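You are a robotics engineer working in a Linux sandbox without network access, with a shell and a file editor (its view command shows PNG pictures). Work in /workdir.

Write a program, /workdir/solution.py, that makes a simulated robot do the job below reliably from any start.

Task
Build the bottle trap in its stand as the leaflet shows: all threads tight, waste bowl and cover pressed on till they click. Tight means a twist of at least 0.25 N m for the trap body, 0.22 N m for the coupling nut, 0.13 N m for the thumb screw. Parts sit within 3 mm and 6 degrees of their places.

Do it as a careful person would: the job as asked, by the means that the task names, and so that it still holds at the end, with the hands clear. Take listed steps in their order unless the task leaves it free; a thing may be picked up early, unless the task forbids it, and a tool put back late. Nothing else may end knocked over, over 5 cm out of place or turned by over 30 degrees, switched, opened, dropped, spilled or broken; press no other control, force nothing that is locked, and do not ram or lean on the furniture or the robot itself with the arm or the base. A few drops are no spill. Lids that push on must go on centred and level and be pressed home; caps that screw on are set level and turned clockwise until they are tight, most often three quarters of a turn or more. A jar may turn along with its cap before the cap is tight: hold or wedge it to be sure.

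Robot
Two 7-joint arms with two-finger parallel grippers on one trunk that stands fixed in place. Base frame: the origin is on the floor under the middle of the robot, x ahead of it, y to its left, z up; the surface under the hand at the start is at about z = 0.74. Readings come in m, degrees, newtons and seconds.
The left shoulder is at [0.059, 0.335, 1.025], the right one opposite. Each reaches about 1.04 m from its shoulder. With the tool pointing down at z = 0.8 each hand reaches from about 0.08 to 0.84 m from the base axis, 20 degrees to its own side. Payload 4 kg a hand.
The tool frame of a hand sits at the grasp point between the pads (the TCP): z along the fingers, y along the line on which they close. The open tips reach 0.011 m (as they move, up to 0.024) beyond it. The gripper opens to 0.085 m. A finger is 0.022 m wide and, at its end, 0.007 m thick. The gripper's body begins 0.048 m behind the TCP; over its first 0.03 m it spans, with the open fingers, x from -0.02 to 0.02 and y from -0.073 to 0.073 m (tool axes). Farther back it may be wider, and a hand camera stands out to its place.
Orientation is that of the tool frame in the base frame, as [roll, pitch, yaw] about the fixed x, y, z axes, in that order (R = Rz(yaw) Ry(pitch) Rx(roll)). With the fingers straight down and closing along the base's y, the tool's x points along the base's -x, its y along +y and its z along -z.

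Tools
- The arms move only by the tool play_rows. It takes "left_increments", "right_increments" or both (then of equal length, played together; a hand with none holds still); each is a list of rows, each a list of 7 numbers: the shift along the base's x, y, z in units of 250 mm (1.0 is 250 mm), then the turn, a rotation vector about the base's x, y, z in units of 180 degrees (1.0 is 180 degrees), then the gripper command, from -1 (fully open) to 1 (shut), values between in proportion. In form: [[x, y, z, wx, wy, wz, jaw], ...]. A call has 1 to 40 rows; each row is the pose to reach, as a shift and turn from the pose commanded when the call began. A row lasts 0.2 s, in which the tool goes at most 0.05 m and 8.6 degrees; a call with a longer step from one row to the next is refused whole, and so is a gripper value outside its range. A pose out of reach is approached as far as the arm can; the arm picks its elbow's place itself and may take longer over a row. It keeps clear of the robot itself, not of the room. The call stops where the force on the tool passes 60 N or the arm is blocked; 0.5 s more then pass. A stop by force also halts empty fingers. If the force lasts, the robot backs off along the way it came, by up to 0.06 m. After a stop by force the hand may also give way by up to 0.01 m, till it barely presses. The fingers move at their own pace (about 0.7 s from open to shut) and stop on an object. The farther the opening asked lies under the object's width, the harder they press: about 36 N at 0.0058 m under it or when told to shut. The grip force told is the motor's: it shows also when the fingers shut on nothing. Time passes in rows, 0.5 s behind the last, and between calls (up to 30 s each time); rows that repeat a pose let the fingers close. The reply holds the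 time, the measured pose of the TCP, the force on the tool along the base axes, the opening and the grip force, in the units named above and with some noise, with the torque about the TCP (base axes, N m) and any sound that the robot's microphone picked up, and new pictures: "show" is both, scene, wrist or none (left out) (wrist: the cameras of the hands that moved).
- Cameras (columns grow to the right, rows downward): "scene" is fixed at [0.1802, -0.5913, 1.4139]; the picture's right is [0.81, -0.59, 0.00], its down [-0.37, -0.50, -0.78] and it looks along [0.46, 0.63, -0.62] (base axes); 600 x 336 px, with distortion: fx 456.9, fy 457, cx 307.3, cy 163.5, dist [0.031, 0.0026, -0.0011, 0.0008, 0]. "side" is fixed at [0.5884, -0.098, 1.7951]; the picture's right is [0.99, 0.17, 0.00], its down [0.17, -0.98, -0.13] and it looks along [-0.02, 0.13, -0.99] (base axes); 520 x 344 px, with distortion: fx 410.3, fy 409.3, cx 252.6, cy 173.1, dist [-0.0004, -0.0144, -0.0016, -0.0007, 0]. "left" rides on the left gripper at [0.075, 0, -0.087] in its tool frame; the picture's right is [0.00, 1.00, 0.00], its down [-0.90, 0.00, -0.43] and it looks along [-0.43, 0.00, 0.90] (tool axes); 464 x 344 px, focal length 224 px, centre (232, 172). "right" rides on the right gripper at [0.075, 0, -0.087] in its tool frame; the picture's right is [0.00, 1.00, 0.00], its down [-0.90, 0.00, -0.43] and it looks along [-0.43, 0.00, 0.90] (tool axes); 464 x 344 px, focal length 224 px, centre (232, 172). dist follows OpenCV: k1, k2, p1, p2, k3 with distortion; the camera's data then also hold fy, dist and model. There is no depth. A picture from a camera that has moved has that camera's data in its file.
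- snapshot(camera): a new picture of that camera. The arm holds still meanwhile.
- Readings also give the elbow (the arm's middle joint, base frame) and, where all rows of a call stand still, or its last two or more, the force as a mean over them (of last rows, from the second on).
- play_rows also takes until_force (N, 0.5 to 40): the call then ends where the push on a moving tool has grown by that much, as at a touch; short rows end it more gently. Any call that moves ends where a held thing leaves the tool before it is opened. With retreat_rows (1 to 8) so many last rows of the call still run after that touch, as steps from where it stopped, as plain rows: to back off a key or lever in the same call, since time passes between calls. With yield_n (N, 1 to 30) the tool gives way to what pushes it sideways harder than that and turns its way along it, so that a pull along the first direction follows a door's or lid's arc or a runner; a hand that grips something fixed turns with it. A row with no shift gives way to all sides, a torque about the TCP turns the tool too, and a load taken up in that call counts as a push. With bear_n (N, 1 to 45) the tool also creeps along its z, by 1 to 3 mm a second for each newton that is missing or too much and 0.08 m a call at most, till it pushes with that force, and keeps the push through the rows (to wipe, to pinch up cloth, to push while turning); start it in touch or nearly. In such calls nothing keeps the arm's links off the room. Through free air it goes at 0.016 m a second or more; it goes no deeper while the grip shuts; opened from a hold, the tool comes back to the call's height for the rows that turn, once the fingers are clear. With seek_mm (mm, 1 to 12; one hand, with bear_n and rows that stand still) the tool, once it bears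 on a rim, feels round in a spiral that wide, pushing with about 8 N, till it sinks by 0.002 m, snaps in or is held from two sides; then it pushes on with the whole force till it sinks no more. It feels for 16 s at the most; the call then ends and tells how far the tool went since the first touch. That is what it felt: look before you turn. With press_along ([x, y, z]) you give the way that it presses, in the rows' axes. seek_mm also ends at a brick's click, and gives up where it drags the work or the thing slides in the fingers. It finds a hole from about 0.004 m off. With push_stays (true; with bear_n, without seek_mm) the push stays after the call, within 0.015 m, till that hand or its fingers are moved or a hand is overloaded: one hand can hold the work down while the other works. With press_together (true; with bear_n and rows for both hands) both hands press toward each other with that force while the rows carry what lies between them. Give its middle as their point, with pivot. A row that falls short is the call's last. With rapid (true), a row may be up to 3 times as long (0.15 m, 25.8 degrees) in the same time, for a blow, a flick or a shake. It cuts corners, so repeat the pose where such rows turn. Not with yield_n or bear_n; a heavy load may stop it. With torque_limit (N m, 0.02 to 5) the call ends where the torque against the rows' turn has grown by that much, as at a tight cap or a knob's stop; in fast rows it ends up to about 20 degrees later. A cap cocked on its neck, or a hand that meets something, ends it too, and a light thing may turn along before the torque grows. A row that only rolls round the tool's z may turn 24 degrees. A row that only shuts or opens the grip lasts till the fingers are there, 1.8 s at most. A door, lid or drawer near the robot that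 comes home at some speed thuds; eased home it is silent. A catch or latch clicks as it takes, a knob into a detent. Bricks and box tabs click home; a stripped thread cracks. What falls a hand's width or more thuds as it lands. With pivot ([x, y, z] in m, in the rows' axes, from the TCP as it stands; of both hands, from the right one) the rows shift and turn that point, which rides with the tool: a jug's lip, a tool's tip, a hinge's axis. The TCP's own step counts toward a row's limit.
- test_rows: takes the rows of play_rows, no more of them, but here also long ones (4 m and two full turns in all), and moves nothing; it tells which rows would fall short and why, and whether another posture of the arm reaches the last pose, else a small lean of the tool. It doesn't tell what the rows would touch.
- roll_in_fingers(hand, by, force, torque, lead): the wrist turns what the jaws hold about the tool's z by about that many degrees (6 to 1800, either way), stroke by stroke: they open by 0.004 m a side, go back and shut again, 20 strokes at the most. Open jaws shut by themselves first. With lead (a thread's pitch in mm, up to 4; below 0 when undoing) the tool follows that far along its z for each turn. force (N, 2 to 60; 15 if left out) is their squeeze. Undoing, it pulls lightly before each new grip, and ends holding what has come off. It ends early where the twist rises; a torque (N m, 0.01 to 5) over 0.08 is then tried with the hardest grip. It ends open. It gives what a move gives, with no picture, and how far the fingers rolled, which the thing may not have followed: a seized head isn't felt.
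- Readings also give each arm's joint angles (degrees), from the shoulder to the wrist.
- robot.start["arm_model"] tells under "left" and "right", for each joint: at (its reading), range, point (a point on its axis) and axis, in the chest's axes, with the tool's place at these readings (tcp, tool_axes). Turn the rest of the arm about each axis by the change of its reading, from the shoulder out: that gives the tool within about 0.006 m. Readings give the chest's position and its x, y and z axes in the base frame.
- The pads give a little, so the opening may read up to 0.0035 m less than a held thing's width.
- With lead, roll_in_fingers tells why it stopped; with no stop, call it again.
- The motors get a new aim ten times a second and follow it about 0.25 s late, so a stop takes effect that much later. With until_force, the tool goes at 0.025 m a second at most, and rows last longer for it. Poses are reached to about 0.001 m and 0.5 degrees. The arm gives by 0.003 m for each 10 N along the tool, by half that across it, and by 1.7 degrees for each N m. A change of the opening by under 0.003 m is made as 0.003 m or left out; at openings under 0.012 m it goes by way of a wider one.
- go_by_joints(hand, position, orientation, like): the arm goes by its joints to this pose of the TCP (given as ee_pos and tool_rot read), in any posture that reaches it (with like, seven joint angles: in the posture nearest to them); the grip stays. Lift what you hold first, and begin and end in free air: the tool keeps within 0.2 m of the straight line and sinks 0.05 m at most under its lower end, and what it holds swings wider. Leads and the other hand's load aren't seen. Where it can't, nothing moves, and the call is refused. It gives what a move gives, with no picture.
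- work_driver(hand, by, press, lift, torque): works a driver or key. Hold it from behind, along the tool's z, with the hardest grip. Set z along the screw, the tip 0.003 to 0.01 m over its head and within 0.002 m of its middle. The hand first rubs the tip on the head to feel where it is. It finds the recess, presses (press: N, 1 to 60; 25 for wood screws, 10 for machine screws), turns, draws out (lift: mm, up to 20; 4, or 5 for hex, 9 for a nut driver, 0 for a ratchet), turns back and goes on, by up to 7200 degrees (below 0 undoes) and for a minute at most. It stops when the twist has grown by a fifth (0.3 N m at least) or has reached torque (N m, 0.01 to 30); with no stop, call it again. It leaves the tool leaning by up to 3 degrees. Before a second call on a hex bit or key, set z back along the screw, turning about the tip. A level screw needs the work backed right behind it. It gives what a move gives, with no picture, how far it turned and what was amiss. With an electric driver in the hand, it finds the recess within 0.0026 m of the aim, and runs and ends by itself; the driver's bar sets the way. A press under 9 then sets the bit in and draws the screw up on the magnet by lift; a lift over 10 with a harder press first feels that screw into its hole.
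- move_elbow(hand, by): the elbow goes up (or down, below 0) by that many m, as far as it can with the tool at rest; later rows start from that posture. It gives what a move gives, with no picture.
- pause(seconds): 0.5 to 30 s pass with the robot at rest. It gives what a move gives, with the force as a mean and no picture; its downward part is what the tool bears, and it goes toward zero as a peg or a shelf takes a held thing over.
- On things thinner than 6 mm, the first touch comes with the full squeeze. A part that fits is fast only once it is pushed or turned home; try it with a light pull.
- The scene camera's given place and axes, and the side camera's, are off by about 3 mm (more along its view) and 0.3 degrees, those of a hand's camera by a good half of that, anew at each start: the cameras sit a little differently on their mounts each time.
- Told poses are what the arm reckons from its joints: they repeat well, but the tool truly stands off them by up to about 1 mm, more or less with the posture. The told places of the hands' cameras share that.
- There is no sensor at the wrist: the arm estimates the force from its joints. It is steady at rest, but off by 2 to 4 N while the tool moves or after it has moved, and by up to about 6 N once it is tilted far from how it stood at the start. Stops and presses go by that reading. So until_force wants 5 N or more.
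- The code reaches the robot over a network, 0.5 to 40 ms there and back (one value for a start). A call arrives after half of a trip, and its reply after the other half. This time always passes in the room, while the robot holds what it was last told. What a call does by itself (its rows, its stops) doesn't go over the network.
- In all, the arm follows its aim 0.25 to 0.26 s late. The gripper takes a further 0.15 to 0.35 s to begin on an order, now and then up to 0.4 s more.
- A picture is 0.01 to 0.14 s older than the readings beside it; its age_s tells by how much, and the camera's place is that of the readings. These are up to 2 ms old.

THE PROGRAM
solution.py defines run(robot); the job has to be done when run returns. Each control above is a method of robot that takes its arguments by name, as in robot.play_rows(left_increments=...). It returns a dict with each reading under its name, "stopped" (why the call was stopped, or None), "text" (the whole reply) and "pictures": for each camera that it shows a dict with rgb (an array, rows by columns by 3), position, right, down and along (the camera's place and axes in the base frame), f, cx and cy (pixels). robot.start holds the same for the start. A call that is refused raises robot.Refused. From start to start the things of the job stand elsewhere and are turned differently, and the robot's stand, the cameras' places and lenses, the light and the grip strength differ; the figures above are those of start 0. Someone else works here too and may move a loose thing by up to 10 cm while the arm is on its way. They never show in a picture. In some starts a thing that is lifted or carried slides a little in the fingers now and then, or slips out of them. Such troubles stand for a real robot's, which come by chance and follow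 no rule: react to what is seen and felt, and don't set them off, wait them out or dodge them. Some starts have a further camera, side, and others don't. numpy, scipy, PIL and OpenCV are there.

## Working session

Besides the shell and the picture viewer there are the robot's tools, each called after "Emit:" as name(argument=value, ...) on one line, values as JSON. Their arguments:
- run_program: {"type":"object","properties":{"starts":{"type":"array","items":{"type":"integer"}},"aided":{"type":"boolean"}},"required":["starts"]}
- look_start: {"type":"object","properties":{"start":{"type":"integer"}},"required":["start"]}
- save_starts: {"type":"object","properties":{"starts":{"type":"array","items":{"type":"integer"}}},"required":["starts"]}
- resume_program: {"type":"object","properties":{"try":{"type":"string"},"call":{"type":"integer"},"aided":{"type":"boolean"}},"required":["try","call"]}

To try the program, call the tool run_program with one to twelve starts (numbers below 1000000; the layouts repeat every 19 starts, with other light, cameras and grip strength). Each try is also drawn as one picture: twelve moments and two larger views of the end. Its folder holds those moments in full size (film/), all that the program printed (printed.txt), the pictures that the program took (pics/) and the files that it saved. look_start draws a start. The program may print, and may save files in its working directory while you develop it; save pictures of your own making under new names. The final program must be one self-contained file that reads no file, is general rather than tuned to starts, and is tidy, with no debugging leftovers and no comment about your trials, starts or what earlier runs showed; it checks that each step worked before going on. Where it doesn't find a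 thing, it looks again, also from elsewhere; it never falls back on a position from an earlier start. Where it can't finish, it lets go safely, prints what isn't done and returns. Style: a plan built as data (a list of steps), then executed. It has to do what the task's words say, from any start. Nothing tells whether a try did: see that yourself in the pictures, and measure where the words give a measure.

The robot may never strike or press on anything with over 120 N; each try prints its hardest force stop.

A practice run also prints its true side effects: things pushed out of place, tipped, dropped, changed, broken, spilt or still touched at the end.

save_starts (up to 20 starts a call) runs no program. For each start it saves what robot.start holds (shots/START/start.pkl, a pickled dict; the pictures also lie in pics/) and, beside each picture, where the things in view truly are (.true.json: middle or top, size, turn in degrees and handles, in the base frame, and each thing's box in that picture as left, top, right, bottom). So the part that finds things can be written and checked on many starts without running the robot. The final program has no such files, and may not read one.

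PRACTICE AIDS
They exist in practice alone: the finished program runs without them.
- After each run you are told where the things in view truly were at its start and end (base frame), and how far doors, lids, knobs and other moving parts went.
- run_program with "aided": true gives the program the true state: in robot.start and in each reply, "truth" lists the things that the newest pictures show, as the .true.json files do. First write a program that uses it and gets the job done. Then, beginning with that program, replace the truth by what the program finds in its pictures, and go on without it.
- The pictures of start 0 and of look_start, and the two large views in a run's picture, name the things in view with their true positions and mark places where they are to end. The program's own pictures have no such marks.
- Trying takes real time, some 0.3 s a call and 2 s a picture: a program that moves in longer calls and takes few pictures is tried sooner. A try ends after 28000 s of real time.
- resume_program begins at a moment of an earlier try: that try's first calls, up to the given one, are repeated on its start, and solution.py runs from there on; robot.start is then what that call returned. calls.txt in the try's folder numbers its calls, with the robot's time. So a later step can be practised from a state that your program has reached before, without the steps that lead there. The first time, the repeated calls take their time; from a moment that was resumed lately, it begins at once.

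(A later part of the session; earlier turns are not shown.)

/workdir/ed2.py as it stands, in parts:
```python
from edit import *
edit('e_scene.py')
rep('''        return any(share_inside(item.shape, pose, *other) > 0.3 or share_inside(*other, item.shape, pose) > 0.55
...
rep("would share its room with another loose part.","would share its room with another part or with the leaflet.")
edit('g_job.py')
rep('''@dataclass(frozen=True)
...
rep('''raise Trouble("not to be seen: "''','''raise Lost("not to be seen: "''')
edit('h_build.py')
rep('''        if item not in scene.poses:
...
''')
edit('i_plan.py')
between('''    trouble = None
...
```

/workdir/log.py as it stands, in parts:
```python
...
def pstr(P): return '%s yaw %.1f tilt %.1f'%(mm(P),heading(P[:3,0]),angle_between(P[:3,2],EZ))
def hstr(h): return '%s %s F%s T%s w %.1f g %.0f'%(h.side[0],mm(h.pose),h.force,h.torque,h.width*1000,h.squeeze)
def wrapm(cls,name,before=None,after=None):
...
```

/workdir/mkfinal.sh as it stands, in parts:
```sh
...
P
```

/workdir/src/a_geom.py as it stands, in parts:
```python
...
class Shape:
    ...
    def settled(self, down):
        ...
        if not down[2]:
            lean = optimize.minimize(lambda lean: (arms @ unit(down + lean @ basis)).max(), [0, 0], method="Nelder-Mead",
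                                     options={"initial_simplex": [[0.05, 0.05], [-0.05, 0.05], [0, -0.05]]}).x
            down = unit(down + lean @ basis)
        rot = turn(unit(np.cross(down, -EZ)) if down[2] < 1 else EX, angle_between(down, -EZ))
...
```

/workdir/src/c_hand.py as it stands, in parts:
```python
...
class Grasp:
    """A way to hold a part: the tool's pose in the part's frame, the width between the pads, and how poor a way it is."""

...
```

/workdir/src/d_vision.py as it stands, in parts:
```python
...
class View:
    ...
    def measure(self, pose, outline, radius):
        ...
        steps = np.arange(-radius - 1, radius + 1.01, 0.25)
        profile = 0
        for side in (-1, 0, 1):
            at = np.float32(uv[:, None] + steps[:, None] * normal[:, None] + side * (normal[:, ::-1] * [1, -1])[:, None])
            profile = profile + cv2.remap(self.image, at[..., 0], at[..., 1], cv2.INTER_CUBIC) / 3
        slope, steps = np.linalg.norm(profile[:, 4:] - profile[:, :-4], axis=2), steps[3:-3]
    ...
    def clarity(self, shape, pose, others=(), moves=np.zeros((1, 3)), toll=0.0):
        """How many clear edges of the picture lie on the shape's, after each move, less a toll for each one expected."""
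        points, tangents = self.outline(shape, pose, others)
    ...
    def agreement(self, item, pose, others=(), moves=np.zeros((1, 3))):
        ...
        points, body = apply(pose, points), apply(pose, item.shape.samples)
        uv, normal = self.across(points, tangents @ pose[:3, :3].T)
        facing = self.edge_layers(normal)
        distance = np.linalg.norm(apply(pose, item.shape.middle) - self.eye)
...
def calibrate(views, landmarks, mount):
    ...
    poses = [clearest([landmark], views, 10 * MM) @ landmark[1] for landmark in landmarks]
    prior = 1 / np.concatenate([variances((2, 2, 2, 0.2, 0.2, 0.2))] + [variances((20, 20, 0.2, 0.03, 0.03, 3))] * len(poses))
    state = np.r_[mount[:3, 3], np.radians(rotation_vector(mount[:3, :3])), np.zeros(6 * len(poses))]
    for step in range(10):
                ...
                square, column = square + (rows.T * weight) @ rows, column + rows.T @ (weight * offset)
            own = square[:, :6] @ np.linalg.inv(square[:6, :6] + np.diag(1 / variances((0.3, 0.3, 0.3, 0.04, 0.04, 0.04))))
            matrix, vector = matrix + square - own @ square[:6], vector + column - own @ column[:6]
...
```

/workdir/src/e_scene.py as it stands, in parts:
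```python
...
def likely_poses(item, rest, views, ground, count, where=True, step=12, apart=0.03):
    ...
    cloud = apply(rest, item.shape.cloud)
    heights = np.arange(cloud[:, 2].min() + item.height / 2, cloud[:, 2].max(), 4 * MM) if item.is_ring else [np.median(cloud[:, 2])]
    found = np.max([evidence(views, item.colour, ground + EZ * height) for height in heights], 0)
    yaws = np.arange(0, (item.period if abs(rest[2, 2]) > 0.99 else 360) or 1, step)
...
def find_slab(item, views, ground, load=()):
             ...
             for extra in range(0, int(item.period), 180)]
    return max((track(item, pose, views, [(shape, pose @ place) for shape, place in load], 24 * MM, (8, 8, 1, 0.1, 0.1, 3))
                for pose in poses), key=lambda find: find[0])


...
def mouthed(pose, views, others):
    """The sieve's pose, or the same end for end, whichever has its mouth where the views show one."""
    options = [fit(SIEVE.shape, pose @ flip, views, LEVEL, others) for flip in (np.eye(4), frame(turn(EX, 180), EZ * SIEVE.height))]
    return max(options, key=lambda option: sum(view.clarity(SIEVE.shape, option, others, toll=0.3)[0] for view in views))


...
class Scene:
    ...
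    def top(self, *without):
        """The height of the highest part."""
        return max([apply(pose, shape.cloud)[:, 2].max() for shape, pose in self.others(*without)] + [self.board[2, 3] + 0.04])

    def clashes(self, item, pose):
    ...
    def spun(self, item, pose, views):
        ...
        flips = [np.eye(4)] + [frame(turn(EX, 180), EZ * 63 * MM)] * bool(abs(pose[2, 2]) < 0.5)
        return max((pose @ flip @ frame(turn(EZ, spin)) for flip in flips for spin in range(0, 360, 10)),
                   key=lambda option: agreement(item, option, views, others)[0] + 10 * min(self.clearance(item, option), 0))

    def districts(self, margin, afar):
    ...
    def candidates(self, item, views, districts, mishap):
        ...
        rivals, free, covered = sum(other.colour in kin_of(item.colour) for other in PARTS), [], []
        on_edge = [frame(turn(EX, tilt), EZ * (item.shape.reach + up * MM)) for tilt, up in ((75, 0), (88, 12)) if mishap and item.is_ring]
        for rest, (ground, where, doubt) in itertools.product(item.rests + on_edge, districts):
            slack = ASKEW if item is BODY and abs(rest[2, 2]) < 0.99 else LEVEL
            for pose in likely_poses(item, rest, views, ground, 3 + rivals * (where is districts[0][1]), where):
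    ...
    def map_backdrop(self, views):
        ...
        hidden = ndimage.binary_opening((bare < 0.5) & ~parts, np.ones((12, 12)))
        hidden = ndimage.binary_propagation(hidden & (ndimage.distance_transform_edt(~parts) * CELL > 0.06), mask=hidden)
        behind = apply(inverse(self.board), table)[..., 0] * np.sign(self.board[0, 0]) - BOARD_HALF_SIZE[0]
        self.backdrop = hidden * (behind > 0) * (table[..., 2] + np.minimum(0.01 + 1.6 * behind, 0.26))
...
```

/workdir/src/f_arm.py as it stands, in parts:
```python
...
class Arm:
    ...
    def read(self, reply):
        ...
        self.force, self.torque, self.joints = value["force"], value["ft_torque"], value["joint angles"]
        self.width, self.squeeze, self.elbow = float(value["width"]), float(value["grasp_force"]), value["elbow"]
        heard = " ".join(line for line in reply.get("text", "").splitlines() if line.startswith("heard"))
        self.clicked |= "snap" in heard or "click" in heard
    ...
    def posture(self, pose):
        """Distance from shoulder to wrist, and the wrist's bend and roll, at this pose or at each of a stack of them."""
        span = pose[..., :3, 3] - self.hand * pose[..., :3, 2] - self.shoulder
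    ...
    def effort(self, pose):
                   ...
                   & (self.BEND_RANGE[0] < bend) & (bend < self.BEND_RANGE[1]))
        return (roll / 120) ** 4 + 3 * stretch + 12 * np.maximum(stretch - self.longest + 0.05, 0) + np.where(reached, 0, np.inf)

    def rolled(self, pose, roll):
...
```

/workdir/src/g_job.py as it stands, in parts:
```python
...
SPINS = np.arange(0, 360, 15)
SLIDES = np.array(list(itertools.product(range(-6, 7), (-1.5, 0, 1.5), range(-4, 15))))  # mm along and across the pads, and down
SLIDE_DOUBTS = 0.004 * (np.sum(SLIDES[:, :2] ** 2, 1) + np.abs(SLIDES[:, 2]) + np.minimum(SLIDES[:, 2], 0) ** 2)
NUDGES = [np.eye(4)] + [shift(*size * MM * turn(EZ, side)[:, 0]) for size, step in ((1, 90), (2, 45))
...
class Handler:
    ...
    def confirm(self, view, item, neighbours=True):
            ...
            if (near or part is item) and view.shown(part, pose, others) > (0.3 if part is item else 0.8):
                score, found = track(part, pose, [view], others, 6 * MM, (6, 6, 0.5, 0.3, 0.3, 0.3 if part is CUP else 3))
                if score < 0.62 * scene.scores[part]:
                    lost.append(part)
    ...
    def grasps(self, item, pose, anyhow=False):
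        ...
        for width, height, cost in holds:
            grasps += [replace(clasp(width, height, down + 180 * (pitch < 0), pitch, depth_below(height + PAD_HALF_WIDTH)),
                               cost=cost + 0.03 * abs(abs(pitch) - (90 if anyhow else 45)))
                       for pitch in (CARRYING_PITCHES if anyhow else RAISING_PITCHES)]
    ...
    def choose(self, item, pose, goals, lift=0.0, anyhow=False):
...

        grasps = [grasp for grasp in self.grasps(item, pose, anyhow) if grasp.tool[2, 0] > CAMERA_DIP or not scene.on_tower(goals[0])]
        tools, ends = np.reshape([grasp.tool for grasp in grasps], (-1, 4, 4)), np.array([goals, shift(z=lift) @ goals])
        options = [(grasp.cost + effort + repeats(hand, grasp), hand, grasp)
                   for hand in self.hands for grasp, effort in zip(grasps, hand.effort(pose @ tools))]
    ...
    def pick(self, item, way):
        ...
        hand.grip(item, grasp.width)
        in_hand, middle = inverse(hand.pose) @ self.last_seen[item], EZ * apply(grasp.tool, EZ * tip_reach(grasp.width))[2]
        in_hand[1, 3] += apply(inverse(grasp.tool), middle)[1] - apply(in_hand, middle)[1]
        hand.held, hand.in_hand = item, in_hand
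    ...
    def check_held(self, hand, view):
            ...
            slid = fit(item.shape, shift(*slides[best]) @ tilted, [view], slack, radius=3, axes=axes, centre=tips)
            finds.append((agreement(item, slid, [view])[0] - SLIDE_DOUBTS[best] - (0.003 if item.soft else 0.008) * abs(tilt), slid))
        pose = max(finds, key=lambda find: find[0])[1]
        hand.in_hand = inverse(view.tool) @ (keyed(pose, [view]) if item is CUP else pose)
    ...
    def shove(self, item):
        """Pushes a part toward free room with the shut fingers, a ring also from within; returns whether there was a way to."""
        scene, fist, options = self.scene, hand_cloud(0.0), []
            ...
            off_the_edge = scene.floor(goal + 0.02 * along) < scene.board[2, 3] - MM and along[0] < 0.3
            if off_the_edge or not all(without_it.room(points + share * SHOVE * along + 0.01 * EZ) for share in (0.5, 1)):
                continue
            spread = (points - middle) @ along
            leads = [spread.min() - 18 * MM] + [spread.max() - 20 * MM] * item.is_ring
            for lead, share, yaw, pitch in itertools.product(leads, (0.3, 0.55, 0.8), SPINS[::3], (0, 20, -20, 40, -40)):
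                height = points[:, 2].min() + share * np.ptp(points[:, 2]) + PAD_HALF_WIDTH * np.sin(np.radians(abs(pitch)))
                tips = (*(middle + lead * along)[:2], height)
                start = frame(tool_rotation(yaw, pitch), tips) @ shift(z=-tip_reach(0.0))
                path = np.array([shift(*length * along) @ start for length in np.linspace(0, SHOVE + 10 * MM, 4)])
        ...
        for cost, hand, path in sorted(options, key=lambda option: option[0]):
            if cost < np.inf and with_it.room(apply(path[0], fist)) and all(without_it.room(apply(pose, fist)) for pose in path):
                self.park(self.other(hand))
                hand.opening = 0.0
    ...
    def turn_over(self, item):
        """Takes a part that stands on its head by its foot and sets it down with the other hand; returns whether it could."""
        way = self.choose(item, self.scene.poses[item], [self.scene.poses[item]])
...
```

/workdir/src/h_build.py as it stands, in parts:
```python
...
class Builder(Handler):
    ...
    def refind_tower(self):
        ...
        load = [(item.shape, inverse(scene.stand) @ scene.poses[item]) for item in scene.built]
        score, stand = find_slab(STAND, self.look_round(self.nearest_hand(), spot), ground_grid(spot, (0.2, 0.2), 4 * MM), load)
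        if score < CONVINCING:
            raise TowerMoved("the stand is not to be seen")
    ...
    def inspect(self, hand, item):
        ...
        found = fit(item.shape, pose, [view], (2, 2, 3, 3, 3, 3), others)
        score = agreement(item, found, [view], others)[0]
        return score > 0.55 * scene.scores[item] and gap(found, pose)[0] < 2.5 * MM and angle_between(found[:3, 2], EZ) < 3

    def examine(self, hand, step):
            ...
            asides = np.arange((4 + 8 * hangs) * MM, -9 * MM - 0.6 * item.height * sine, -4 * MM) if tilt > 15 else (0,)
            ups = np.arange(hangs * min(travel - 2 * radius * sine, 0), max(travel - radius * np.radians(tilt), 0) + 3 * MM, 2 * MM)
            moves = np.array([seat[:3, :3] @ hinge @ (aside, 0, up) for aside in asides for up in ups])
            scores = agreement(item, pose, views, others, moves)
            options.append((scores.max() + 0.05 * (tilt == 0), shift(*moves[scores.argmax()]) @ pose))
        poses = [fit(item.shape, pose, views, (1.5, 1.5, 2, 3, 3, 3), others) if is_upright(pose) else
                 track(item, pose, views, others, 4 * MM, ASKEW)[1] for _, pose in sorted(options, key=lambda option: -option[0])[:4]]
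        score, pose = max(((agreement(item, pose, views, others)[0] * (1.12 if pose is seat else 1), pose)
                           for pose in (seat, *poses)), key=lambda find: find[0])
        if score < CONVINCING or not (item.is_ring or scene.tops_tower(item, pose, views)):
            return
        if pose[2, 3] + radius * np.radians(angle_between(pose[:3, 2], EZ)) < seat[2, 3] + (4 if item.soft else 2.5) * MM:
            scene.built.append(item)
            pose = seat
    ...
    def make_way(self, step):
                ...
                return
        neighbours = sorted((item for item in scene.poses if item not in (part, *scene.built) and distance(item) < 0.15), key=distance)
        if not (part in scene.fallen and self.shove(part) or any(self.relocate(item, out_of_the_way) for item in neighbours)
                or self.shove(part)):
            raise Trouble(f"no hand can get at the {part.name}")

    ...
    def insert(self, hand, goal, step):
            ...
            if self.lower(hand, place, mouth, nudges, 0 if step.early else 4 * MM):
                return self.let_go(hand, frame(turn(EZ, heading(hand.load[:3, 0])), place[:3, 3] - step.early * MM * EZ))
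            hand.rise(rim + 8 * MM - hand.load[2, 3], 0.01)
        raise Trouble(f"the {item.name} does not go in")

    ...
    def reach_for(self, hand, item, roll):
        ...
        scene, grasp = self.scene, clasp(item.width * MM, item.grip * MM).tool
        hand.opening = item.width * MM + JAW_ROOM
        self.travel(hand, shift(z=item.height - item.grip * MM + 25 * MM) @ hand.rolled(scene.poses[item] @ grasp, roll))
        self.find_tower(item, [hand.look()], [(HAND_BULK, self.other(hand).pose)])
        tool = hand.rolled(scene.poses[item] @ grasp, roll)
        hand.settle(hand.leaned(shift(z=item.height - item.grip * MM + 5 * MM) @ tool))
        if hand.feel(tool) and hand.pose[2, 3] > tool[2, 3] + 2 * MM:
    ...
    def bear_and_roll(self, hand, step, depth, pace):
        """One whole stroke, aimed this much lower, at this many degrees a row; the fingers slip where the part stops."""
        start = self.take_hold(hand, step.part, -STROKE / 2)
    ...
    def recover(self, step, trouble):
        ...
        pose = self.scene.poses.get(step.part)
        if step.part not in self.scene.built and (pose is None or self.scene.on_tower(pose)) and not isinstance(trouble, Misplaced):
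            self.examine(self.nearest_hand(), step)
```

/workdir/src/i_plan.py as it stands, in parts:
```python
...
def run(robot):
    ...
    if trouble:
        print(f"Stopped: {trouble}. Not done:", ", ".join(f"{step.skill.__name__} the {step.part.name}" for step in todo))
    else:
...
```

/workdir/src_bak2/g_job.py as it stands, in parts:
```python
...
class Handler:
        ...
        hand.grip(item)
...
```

```bash
cd /workdir && cp -r src src_bak11 && cat > e1.py <<'E'
from edit import *
edit('a_geom.py')
rep('''            lean = optimize.minimize(lambda lean: (arms @ unit(down + lean @ basis)).max(), [0, 0], method="Nelder-Mead",
                                     options={"initial_simplex": [[0.05, 0.05], [-0.05, 0.05], [0, -0.05]]}).x
''','''            simplex = [[0.05, 0.05], [-0.05, 0.05], [0, -0.05]]
            lean = optimize.minimize(lambda lean: (arms @ unit(down + lean @ basis)).max(), [0, 0],
                                     method="Nelder-Mead", options={"initial_simplex": simplex}).x
''')
edit('c_hand.py')
rep('''"""A way to hold a part: the tool's pose in the part's frame, the width between the pads, and how poor a way it is."""''',
    '''"""A way to hold a part: the tool's pose in the part's frame, the width between the pads, and its drawback."""''')
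edit('d_vision.py')
rep('''        profile = 0
        for side in (-1, 0, 1):
            at = np.float32(uv[:, None] + steps[:, None] * normal[:, None] + side * (normal[:, ::-1] * [1, -1])[:, None])
''','''        profile, along = 0, normal[:, ::-1] * [1, -1]
        for side in (-1, 0, 1):
            at = np.float32(uv[:, None] + steps[:, None] * normal[:, None] + side * along[:, None])
''')
rep('''"""How many clear edges of the picture lie on the shape's, after each move, less a toll for each one expected."""''',
    '''"""How many clear edges of the picture lie on the shape's, after each move, less a toll for each expected."""''')
rep('''        uv, normal = self.across(points, tangents @ pose[:3, :3].T)
        facing''','''        normal = self.across(points, tangents @ pose[:3, :3].T)[1]
        facing''')
rep('''    prior = 1 / np.concatenate([variances((2, 2, 2, 0.2, 0.2, 0.2))] + [variances((20, 20, 0.2, 0.03, 0.03, 3))] * len(poses))
''','''    slacks = [(2, 2, 2, 0.2, 0.2, 0.2)] + [(20, 20, 0.2, 0.03, 0.03, 3)] * len(poses)
    prior, steadiness = 1 / variances(slacks).ravel(), np.diag(1 / variances((0.3, 0.3, 0.3, 0.04, 0.04, 0.04)))
''')
rep('''np.linalg.inv(square[:6, :6] + np.diag(1 / variances((0.3, 0.3, 0.3, 0.04, 0.04, 0.04))))''','''np.linalg.inv(square[:6, :6] + steadiness)''')
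edit('e_scene.py')
rep('''    heights = np.arange(cloud[:, 2].min() + item.height / 2, cloud[:, 2].max(), 4 * MM) if item.is_ring else [np.median(cloud[:, 2])]
''','''    heights = [np.median(cloud[:, 2])]
    if item.is_ring:
        heights = np.arange(cloud[:, 2].min() + item.height / 2, cloud[:, 2].max(), 4 * MM)
''')
rep('''    return max((track(item, pose, views, [(shape, pose @ place) for shape, place in load], 24 * MM, (8, 8, 1, 0.1, 0.1, 3))
                for pose in poses), key=lambda find: find[0])
''','''    slack = (8, 8, 1, 0.1, 0.1, 3)
    return max((track(item, pose, views, [(shape, pose @ place) for shape, place in load], 24 * MM, slack)
                for pose in poses), key=lambda find: find[0])
''')
rep('''    options = [fit(SIEVE.shape, pose @ flip, views, LEVEL, others) for flip in (np.eye(4), frame(turn(EX, 180), EZ * SIEVE.height))]
    return max(options, key=lambda option: sum(view.clarity(SIEVE.shape, option, others, toll=0.3)[0] for view in views))
''','''    shape, flips = SIEVE.shape, (np.eye(4), frame(turn(EX, 180), EZ * SIEVE.height))
    options = [fit(shape, pose @ flip, views, LEVEL, others) for flip in flips]
    return max(options, key=lambda option: sum(view.clarity(shape, option, others, toll=0.3)[0] for view in views))
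''')
rep('''        return max([apply(pose, shape.cloud)[:, 2].max() for shape, pose in self.others(*without)] + [self.board[2, 3] + 0.04])
''','''        tops = [apply(pose, shape.cloud)[:, 2].max() for shape, pose in self.others(*without)]
        return max(tops + [self.board[2, 3] + 0.04])
''')
rep('''        return max((pose @ flip @ frame(turn(EZ, spin)) for flip in flips for spin in range(0, 360, 10)),
                   key=lambda option: agreement(item, option, views, others)[0] + 10 * min(self.clearance(item, option), 0))
''','''        options = [pose @ flip @ frame(turn(EZ, spin)) for flip in flips for spin in range(0, 360, 10)]
        return max(options, key=lambda option: (agreement(item, option, views, others)[0]
                                                + 10 * min(self.clearance(item, option), 0)))
''')
rep('''        on_edge = [frame(turn(EX, tilt), EZ * (item.shape.reach + up * MM)) for tilt, up in ((75, 0), (88, 12)) if mishap and item.is_ring]
''','''        on_edge = [frame(turn(EX, tilt), EZ * (item.shape.reach + up * MM))
                   for tilt, up in ((75, 0), (88, 12)) if mishap and item.is_ring]
''')
rep('''        hidden = ndimage.binary_propagation(hidden & (ndimage.distance_transform_edt(~parts) * CELL > 0.06), mask=hidden)
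''','''        far_from_parts = ndimage.distance_transform_edt(~parts) * CELL > 0.06
        hidden = ndimage.binary_propagation(hidden & far_from_parts, mask=hidden)
''')
edit('f_arm.py')
rep('''"""Distance from shoulder to wrist, and the wrist's bend and roll, at this pose or at each of a stack of them."""''',
    '''"""Distance from shoulder to wrist, and the wrist's bend and roll, at this pose or at each of a stack."""''')
rep('''        return (roll / 120) ** 4 + 3 * stretch + 12 * np.maximum(stretch - self.longest + 0.05, 0) + np.where(reached, 0, np.inf)
''','''        strain = (roll / 120) ** 4 + 3 * stretch + 12 * np.maximum(stretch - self.longest + 0.05, 0)
        return strain + np.where(reached, 0, np.inf)
''')
rep('''        self.width, self.squeeze, self.elbow = float(value["width"]), float(value["grasp_force"]), value["elbow"]
''','''        self.width, self.elbow = float(value["width"]), value["elbow"]
''')
edit('g_job.py')
rep('''SLIDES = np.array(list(itertools.product(range(-6, 7), (-1.5, 0, 1.5), range(-4, 15))))  # mm along and across the pads, and down
''','''# how a held part may have slid, in mm: along the pads, across them, and down
SLIDES = np.array(list(itertools.product(range(-6, 7), (-1.5, 0, 1.5), range(-4, 15))))
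''')
rep('''                score, found = track(part, pose, [view], others, 6 * MM, (6, 6, 0.5, 0.3, 0.3, 0.3 if part is CUP else 3))
''','''                slack = (6, 6, 0.5, 0.3, 0.3, 0.3 if part is CUP else 3)
                score, found = track(part, pose, [view], others, 6 * MM, slack)
''')
rep('''            grasps += [replace(clasp(width, height, down + 180 * (pitch < 0), pitch, depth_below(height + PAD_HALF_WIDTH)),
''','''            deepest = depth_below(height + PAD_HALF_WIDTH)
            grasps += [replace(clasp(width, height, down + 180 * (pitch < 0), pitch, deepest),
''')
rep('''        grasps = [grasp for grasp in self.grasps(item, pose, anyhow) if grasp.tool[2, 0] > CAMERA_DIP or not scene.on_tower(goals[0])]
''','''        grasps = [grasp for grasp in self.grasps(item, pose, anyhow)
                  if grasp.tool[2, 0] > CAMERA_DIP or not scene.on_tower(goals[0])]
''')
rep('''        in_hand, middle = inverse(hand.pose) @ self.last_seen[item], EZ * apply(grasp.tool, EZ * tip_reach(grasp.width))[2]
''','''        in_hand = inverse(hand.pose) @ self.last_seen[item]
        middle = EZ * apply(grasp.tool, EZ * tip_reach(grasp.width))[2]
''')
rep('''            finds.append((agreement(item, slid, [view])[0] - SLIDE_DOUBTS[best] - (0.003 if item.soft else 0.008) * abs(tilt), slid))
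''','''            doubt = SLIDE_DOUBTS[best] + (0.003 if item.soft else 0.008) * abs(tilt)
            finds.append((agreement(item, slid, [view])[0] - doubt, slid))
''')
rep('''"""Pushes a part toward free room with the shut fingers, a ring also from within; returns whether there was a way to."""''',
    '''"""Pushes a part toward free room with the shut fingers, a ring also from within; returns whether it could."""''')
rep('''            if off_the_edge or not all(without_it.room(points + share * SHOVE * along + 0.01 * EZ) for share in (0.5, 1)):
''','''            blocked = not all(without_it.room(points + share * SHOVE * along + 0.01 * EZ) for share in (0.5, 1))
            if off_the_edge or blocked:
''')
rep('''            for lead, share, yaw, pitch in itertools.product(leads, (0.3, 0.55, 0.8), SPINS[::3], (0, 20, -20, 40, -40)):
                height = points[:, 2].min() + share * np.ptp(points[:, 2]) + PAD_HALF_WIDTH * np.sin(np.radians(abs(pitch)))
                tips = (*(middle + lead * along)[:2], height)
''','''            ways = itertools.product(leads, (0.3, 0.55, 0.8), SPINS[::3], (0, 20, -20, 40, -40))
            for lead, share, yaw, pitch in ways:
                height = points[:, 2].min() + share * np.ptp(points[:, 2])
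                tips = (*(middle + lead * along)[:2], height + PAD_HALF_WIDTH * np.sin(np.radians(abs(pitch))))
''')
rep('''            if cost < np.inf and with_it.room(apply(path[0], fist)) and all(without_it.room(apply(pose, fist)) for pose in path):
''','''            if (cost < np.inf and with_it.room(apply(path[0], fist))
                    and all(without_it.room(apply(pose, fist)) for pose in path)):
''')
rep('''"""Takes a part that stands on its head by its foot and sets it down with the other hand; returns whether it could."""''',
    '''"""Lifts an upturned part by its foot and sets it down with the other hand; returns whether it could."""''')
edit('h_build.py')
rep('''        score, stand = find_slab(STAND, self.look_round(self.nearest_hand(), spot), ground_grid(spot, (0.2, 0.2), 4 * MM), load)
''','''        views = self.look_round(self.nearest_hand(), spot)
        score, stand = find_slab(STAND, views, ground_grid(spot, (0.2, 0.2), 4 * MM), load)
''')
rep('''        score = agreement(item, found, [view], others)[0]
        return score > 0.55 * scene.scores[item] and gap(found, pose)[0] < 2.5 * MM and angle_between(found[:3, 2], EZ) < 3
''','''        seen = agreement(item, found, [view], others)[0] > 0.55 * scene.scores[item]
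        return seen and gap(found, pose)[0] < 2.5 * MM and angle_between(found[:3, 2], EZ) < 3
''')
rep('''            ups = np.arange(hangs * min(travel - 2 * radius * sine, 0), max(travel - radius * np.radians(tilt), 0) + 3 * MM, 2 * MM)
''','''            lowest, highest = hangs * min(travel - 2 * radius * sine, 0), max(travel - radius * np.radians(tilt), 0)
            ups = np.arange(lowest, highest + 3 * MM, 2 * MM)
''')
rep('''        poses = [fit(item.shape, pose, views, (1.5, 1.5, 2, 3, 3, 3), others) if is_upright(pose) else
                 track(item, pose, views, others, 4 * MM, ASKEW)[1] for _, pose in sorted(options, key=lambda option: -option[0])[:4]]
''','''        poses = [fit(item.shape, pose, views, (1.5, 1.5, 2, 3, 3, 3), others) if is_upright(pose)
                 else track(item, pose, views, others, 4 * MM, ASKEW)[1]
                 for _, pose in sorted(options, key=lambda option: -option[0])[:4]]
''')
rep('''        if pose[2, 3] + radius * np.radians(angle_between(pose[:3, 2], EZ)) < seat[2, 3] + (4 if item.soft else 2.5) * MM:
''','''        high_side = pose[2, 3] + radius * np.radians(angle_between(pose[:3, 2], EZ))
        if high_side < seat[2, 3] + (4 if item.soft else 2.5) * MM:
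''')
rep('''        neighbours = sorted((item for item in scene.poses if item not in (part, *scene.built) and distance(item) < 0.15), key=distance)
        if not (part in scene.fallen and self.shove(part) or any(self.relocate(item, out_of_the_way) for item in neighbours)
                or self.shove(part)):
''','''        neighbours = [item for item in scene.poses if item not in (part, *scene.built) and distance(item) < 0.15]
        if not (part in scene.fallen and self.shove(part)
                or any(self.relocate(item, out_of_the_way) for item in sorted(neighbours, key=distance))
                or self.shove(part)):
''')
rep('''                return self.let_go(hand, frame(turn(EZ, heading(hand.load[:3, 0])), place[:3, 3] - step.early * MM * EZ))
''','''                self.let_go(hand, frame(turn(EZ, heading(hand.load[:3, 0])), place[:3, 3] - step.early * MM * EZ))
                return
''')
rep('''        hand.opening = item.width * MM + JAW_ROOM
        self.travel(hand, shift(z=item.height - item.grip * MM + 25 * MM) @ hand.rolled(scene.poses[item] @ grasp, roll))
''','''        hand.opening, overlap = item.width * MM + JAW_ROOM, item.height - item.grip * MM
        self.travel(hand, shift(z=overlap + 25 * MM) @ hand.rolled(scene.poses[item] @ grasp, roll))
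''')
rep('''shift(z=item.height - item.grip * MM + 5 * MM) @ tool''','''shift(z=overlap + 5 * MM) @ tool''')
rep('''"""One whole stroke, aimed this much lower, at this many degrees a row; the fingers slip where the part stops."""''',
    '''"""A whole stroke, aimed this much lower, at this many degrees a row; the fingers slip where the part stops."""''')
rep('''        if step.part not in self.scene.built and (pose is None or self.scene.on_tower(pose)) and not isinstance(trouble, Misplaced):
''','''        unsure = step.part not in self.scene.built and (pose is None or self.scene.on_tower(pose))
        if unsure and not isinstance(trouble, Misplaced):
''')
edit('i_plan.py')
rep('''        print(f"Stopped: {trouble}. Not done:", ", ".join(f"{step.skill.__name__} the {step.part.name}" for step in todo))
''','''        left = ", ".join(f"{step.skill.__name__} the {step.part.name}" for step in todo)
        print(f"Stopped: {trouble}. Not done: {left}")
''')
edit(None)
E
PYTHONPATH=. python e1.py; awk 'length>120 {print FILENAME":"FNR": "$0}' src/*.py; sed -i "s/h.width\*1000,h.squeeze)/h.width*1000,h.reply[h.side+'_grasp_force'])/" log.py; ./mkfinal.sh; python -c "import solution"; timeout 300 python u16.py 067_start100 067_start109; timeout 100 python u14.py 068_start114 | cut -c1-150; timeout 100 python mc.py cover,seal 3
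```

```text
067_start100 52226 52272
(True, [('pick', 'trap body', 'left', 75, 42), ('pick', 'trap body', 'right', 0, 42)])
067_start109 50632 50908
(True, [('pick', 'trap body', 'left', 119, 59), ('pick', 'trap body', 'right', 75, 42), ('pick', 'trap body', 'left', 0, 42)])
068_start114 192 cup seal [636.  51. 826.] yaw -1 tilt 12 [0.71 0.71 0.71 0.72] TRUE [0.636, 0.05, 0.828] 10
068_start114 222 cup seal [636.  51. 822.] yaw 0 tilt 7 [0.71 0.72 0.7  0.68] TRUE [0.637, 0.051, 0.824] 8
068_start114 985 thumb screw built [0.67 0.64 0.64 0.65] TRUE [0.638, 0.05, 0.985] 0
068_start114 1217 waste cover absent [0.14 0.14 0.13 0.12] TRUE [0.563, -0.113, 0.77] 171
068_start114 1294 waste cover absent [0.15 0.14 0.14 0.12] TRUE [0.459, -0.074, 0.765] 180
cup seal ok 3/3 picks [0 2 1] 3s
waste cover ok 3/3 picks [0 2 0 1] 1s
```

```bash
cd /workdir && ./mkfinal.sh && cp solution.py final_v1.py && md5sum solution.py
```

```text
63869875ea36ff6a207bfebb43519c40  solution.py
```

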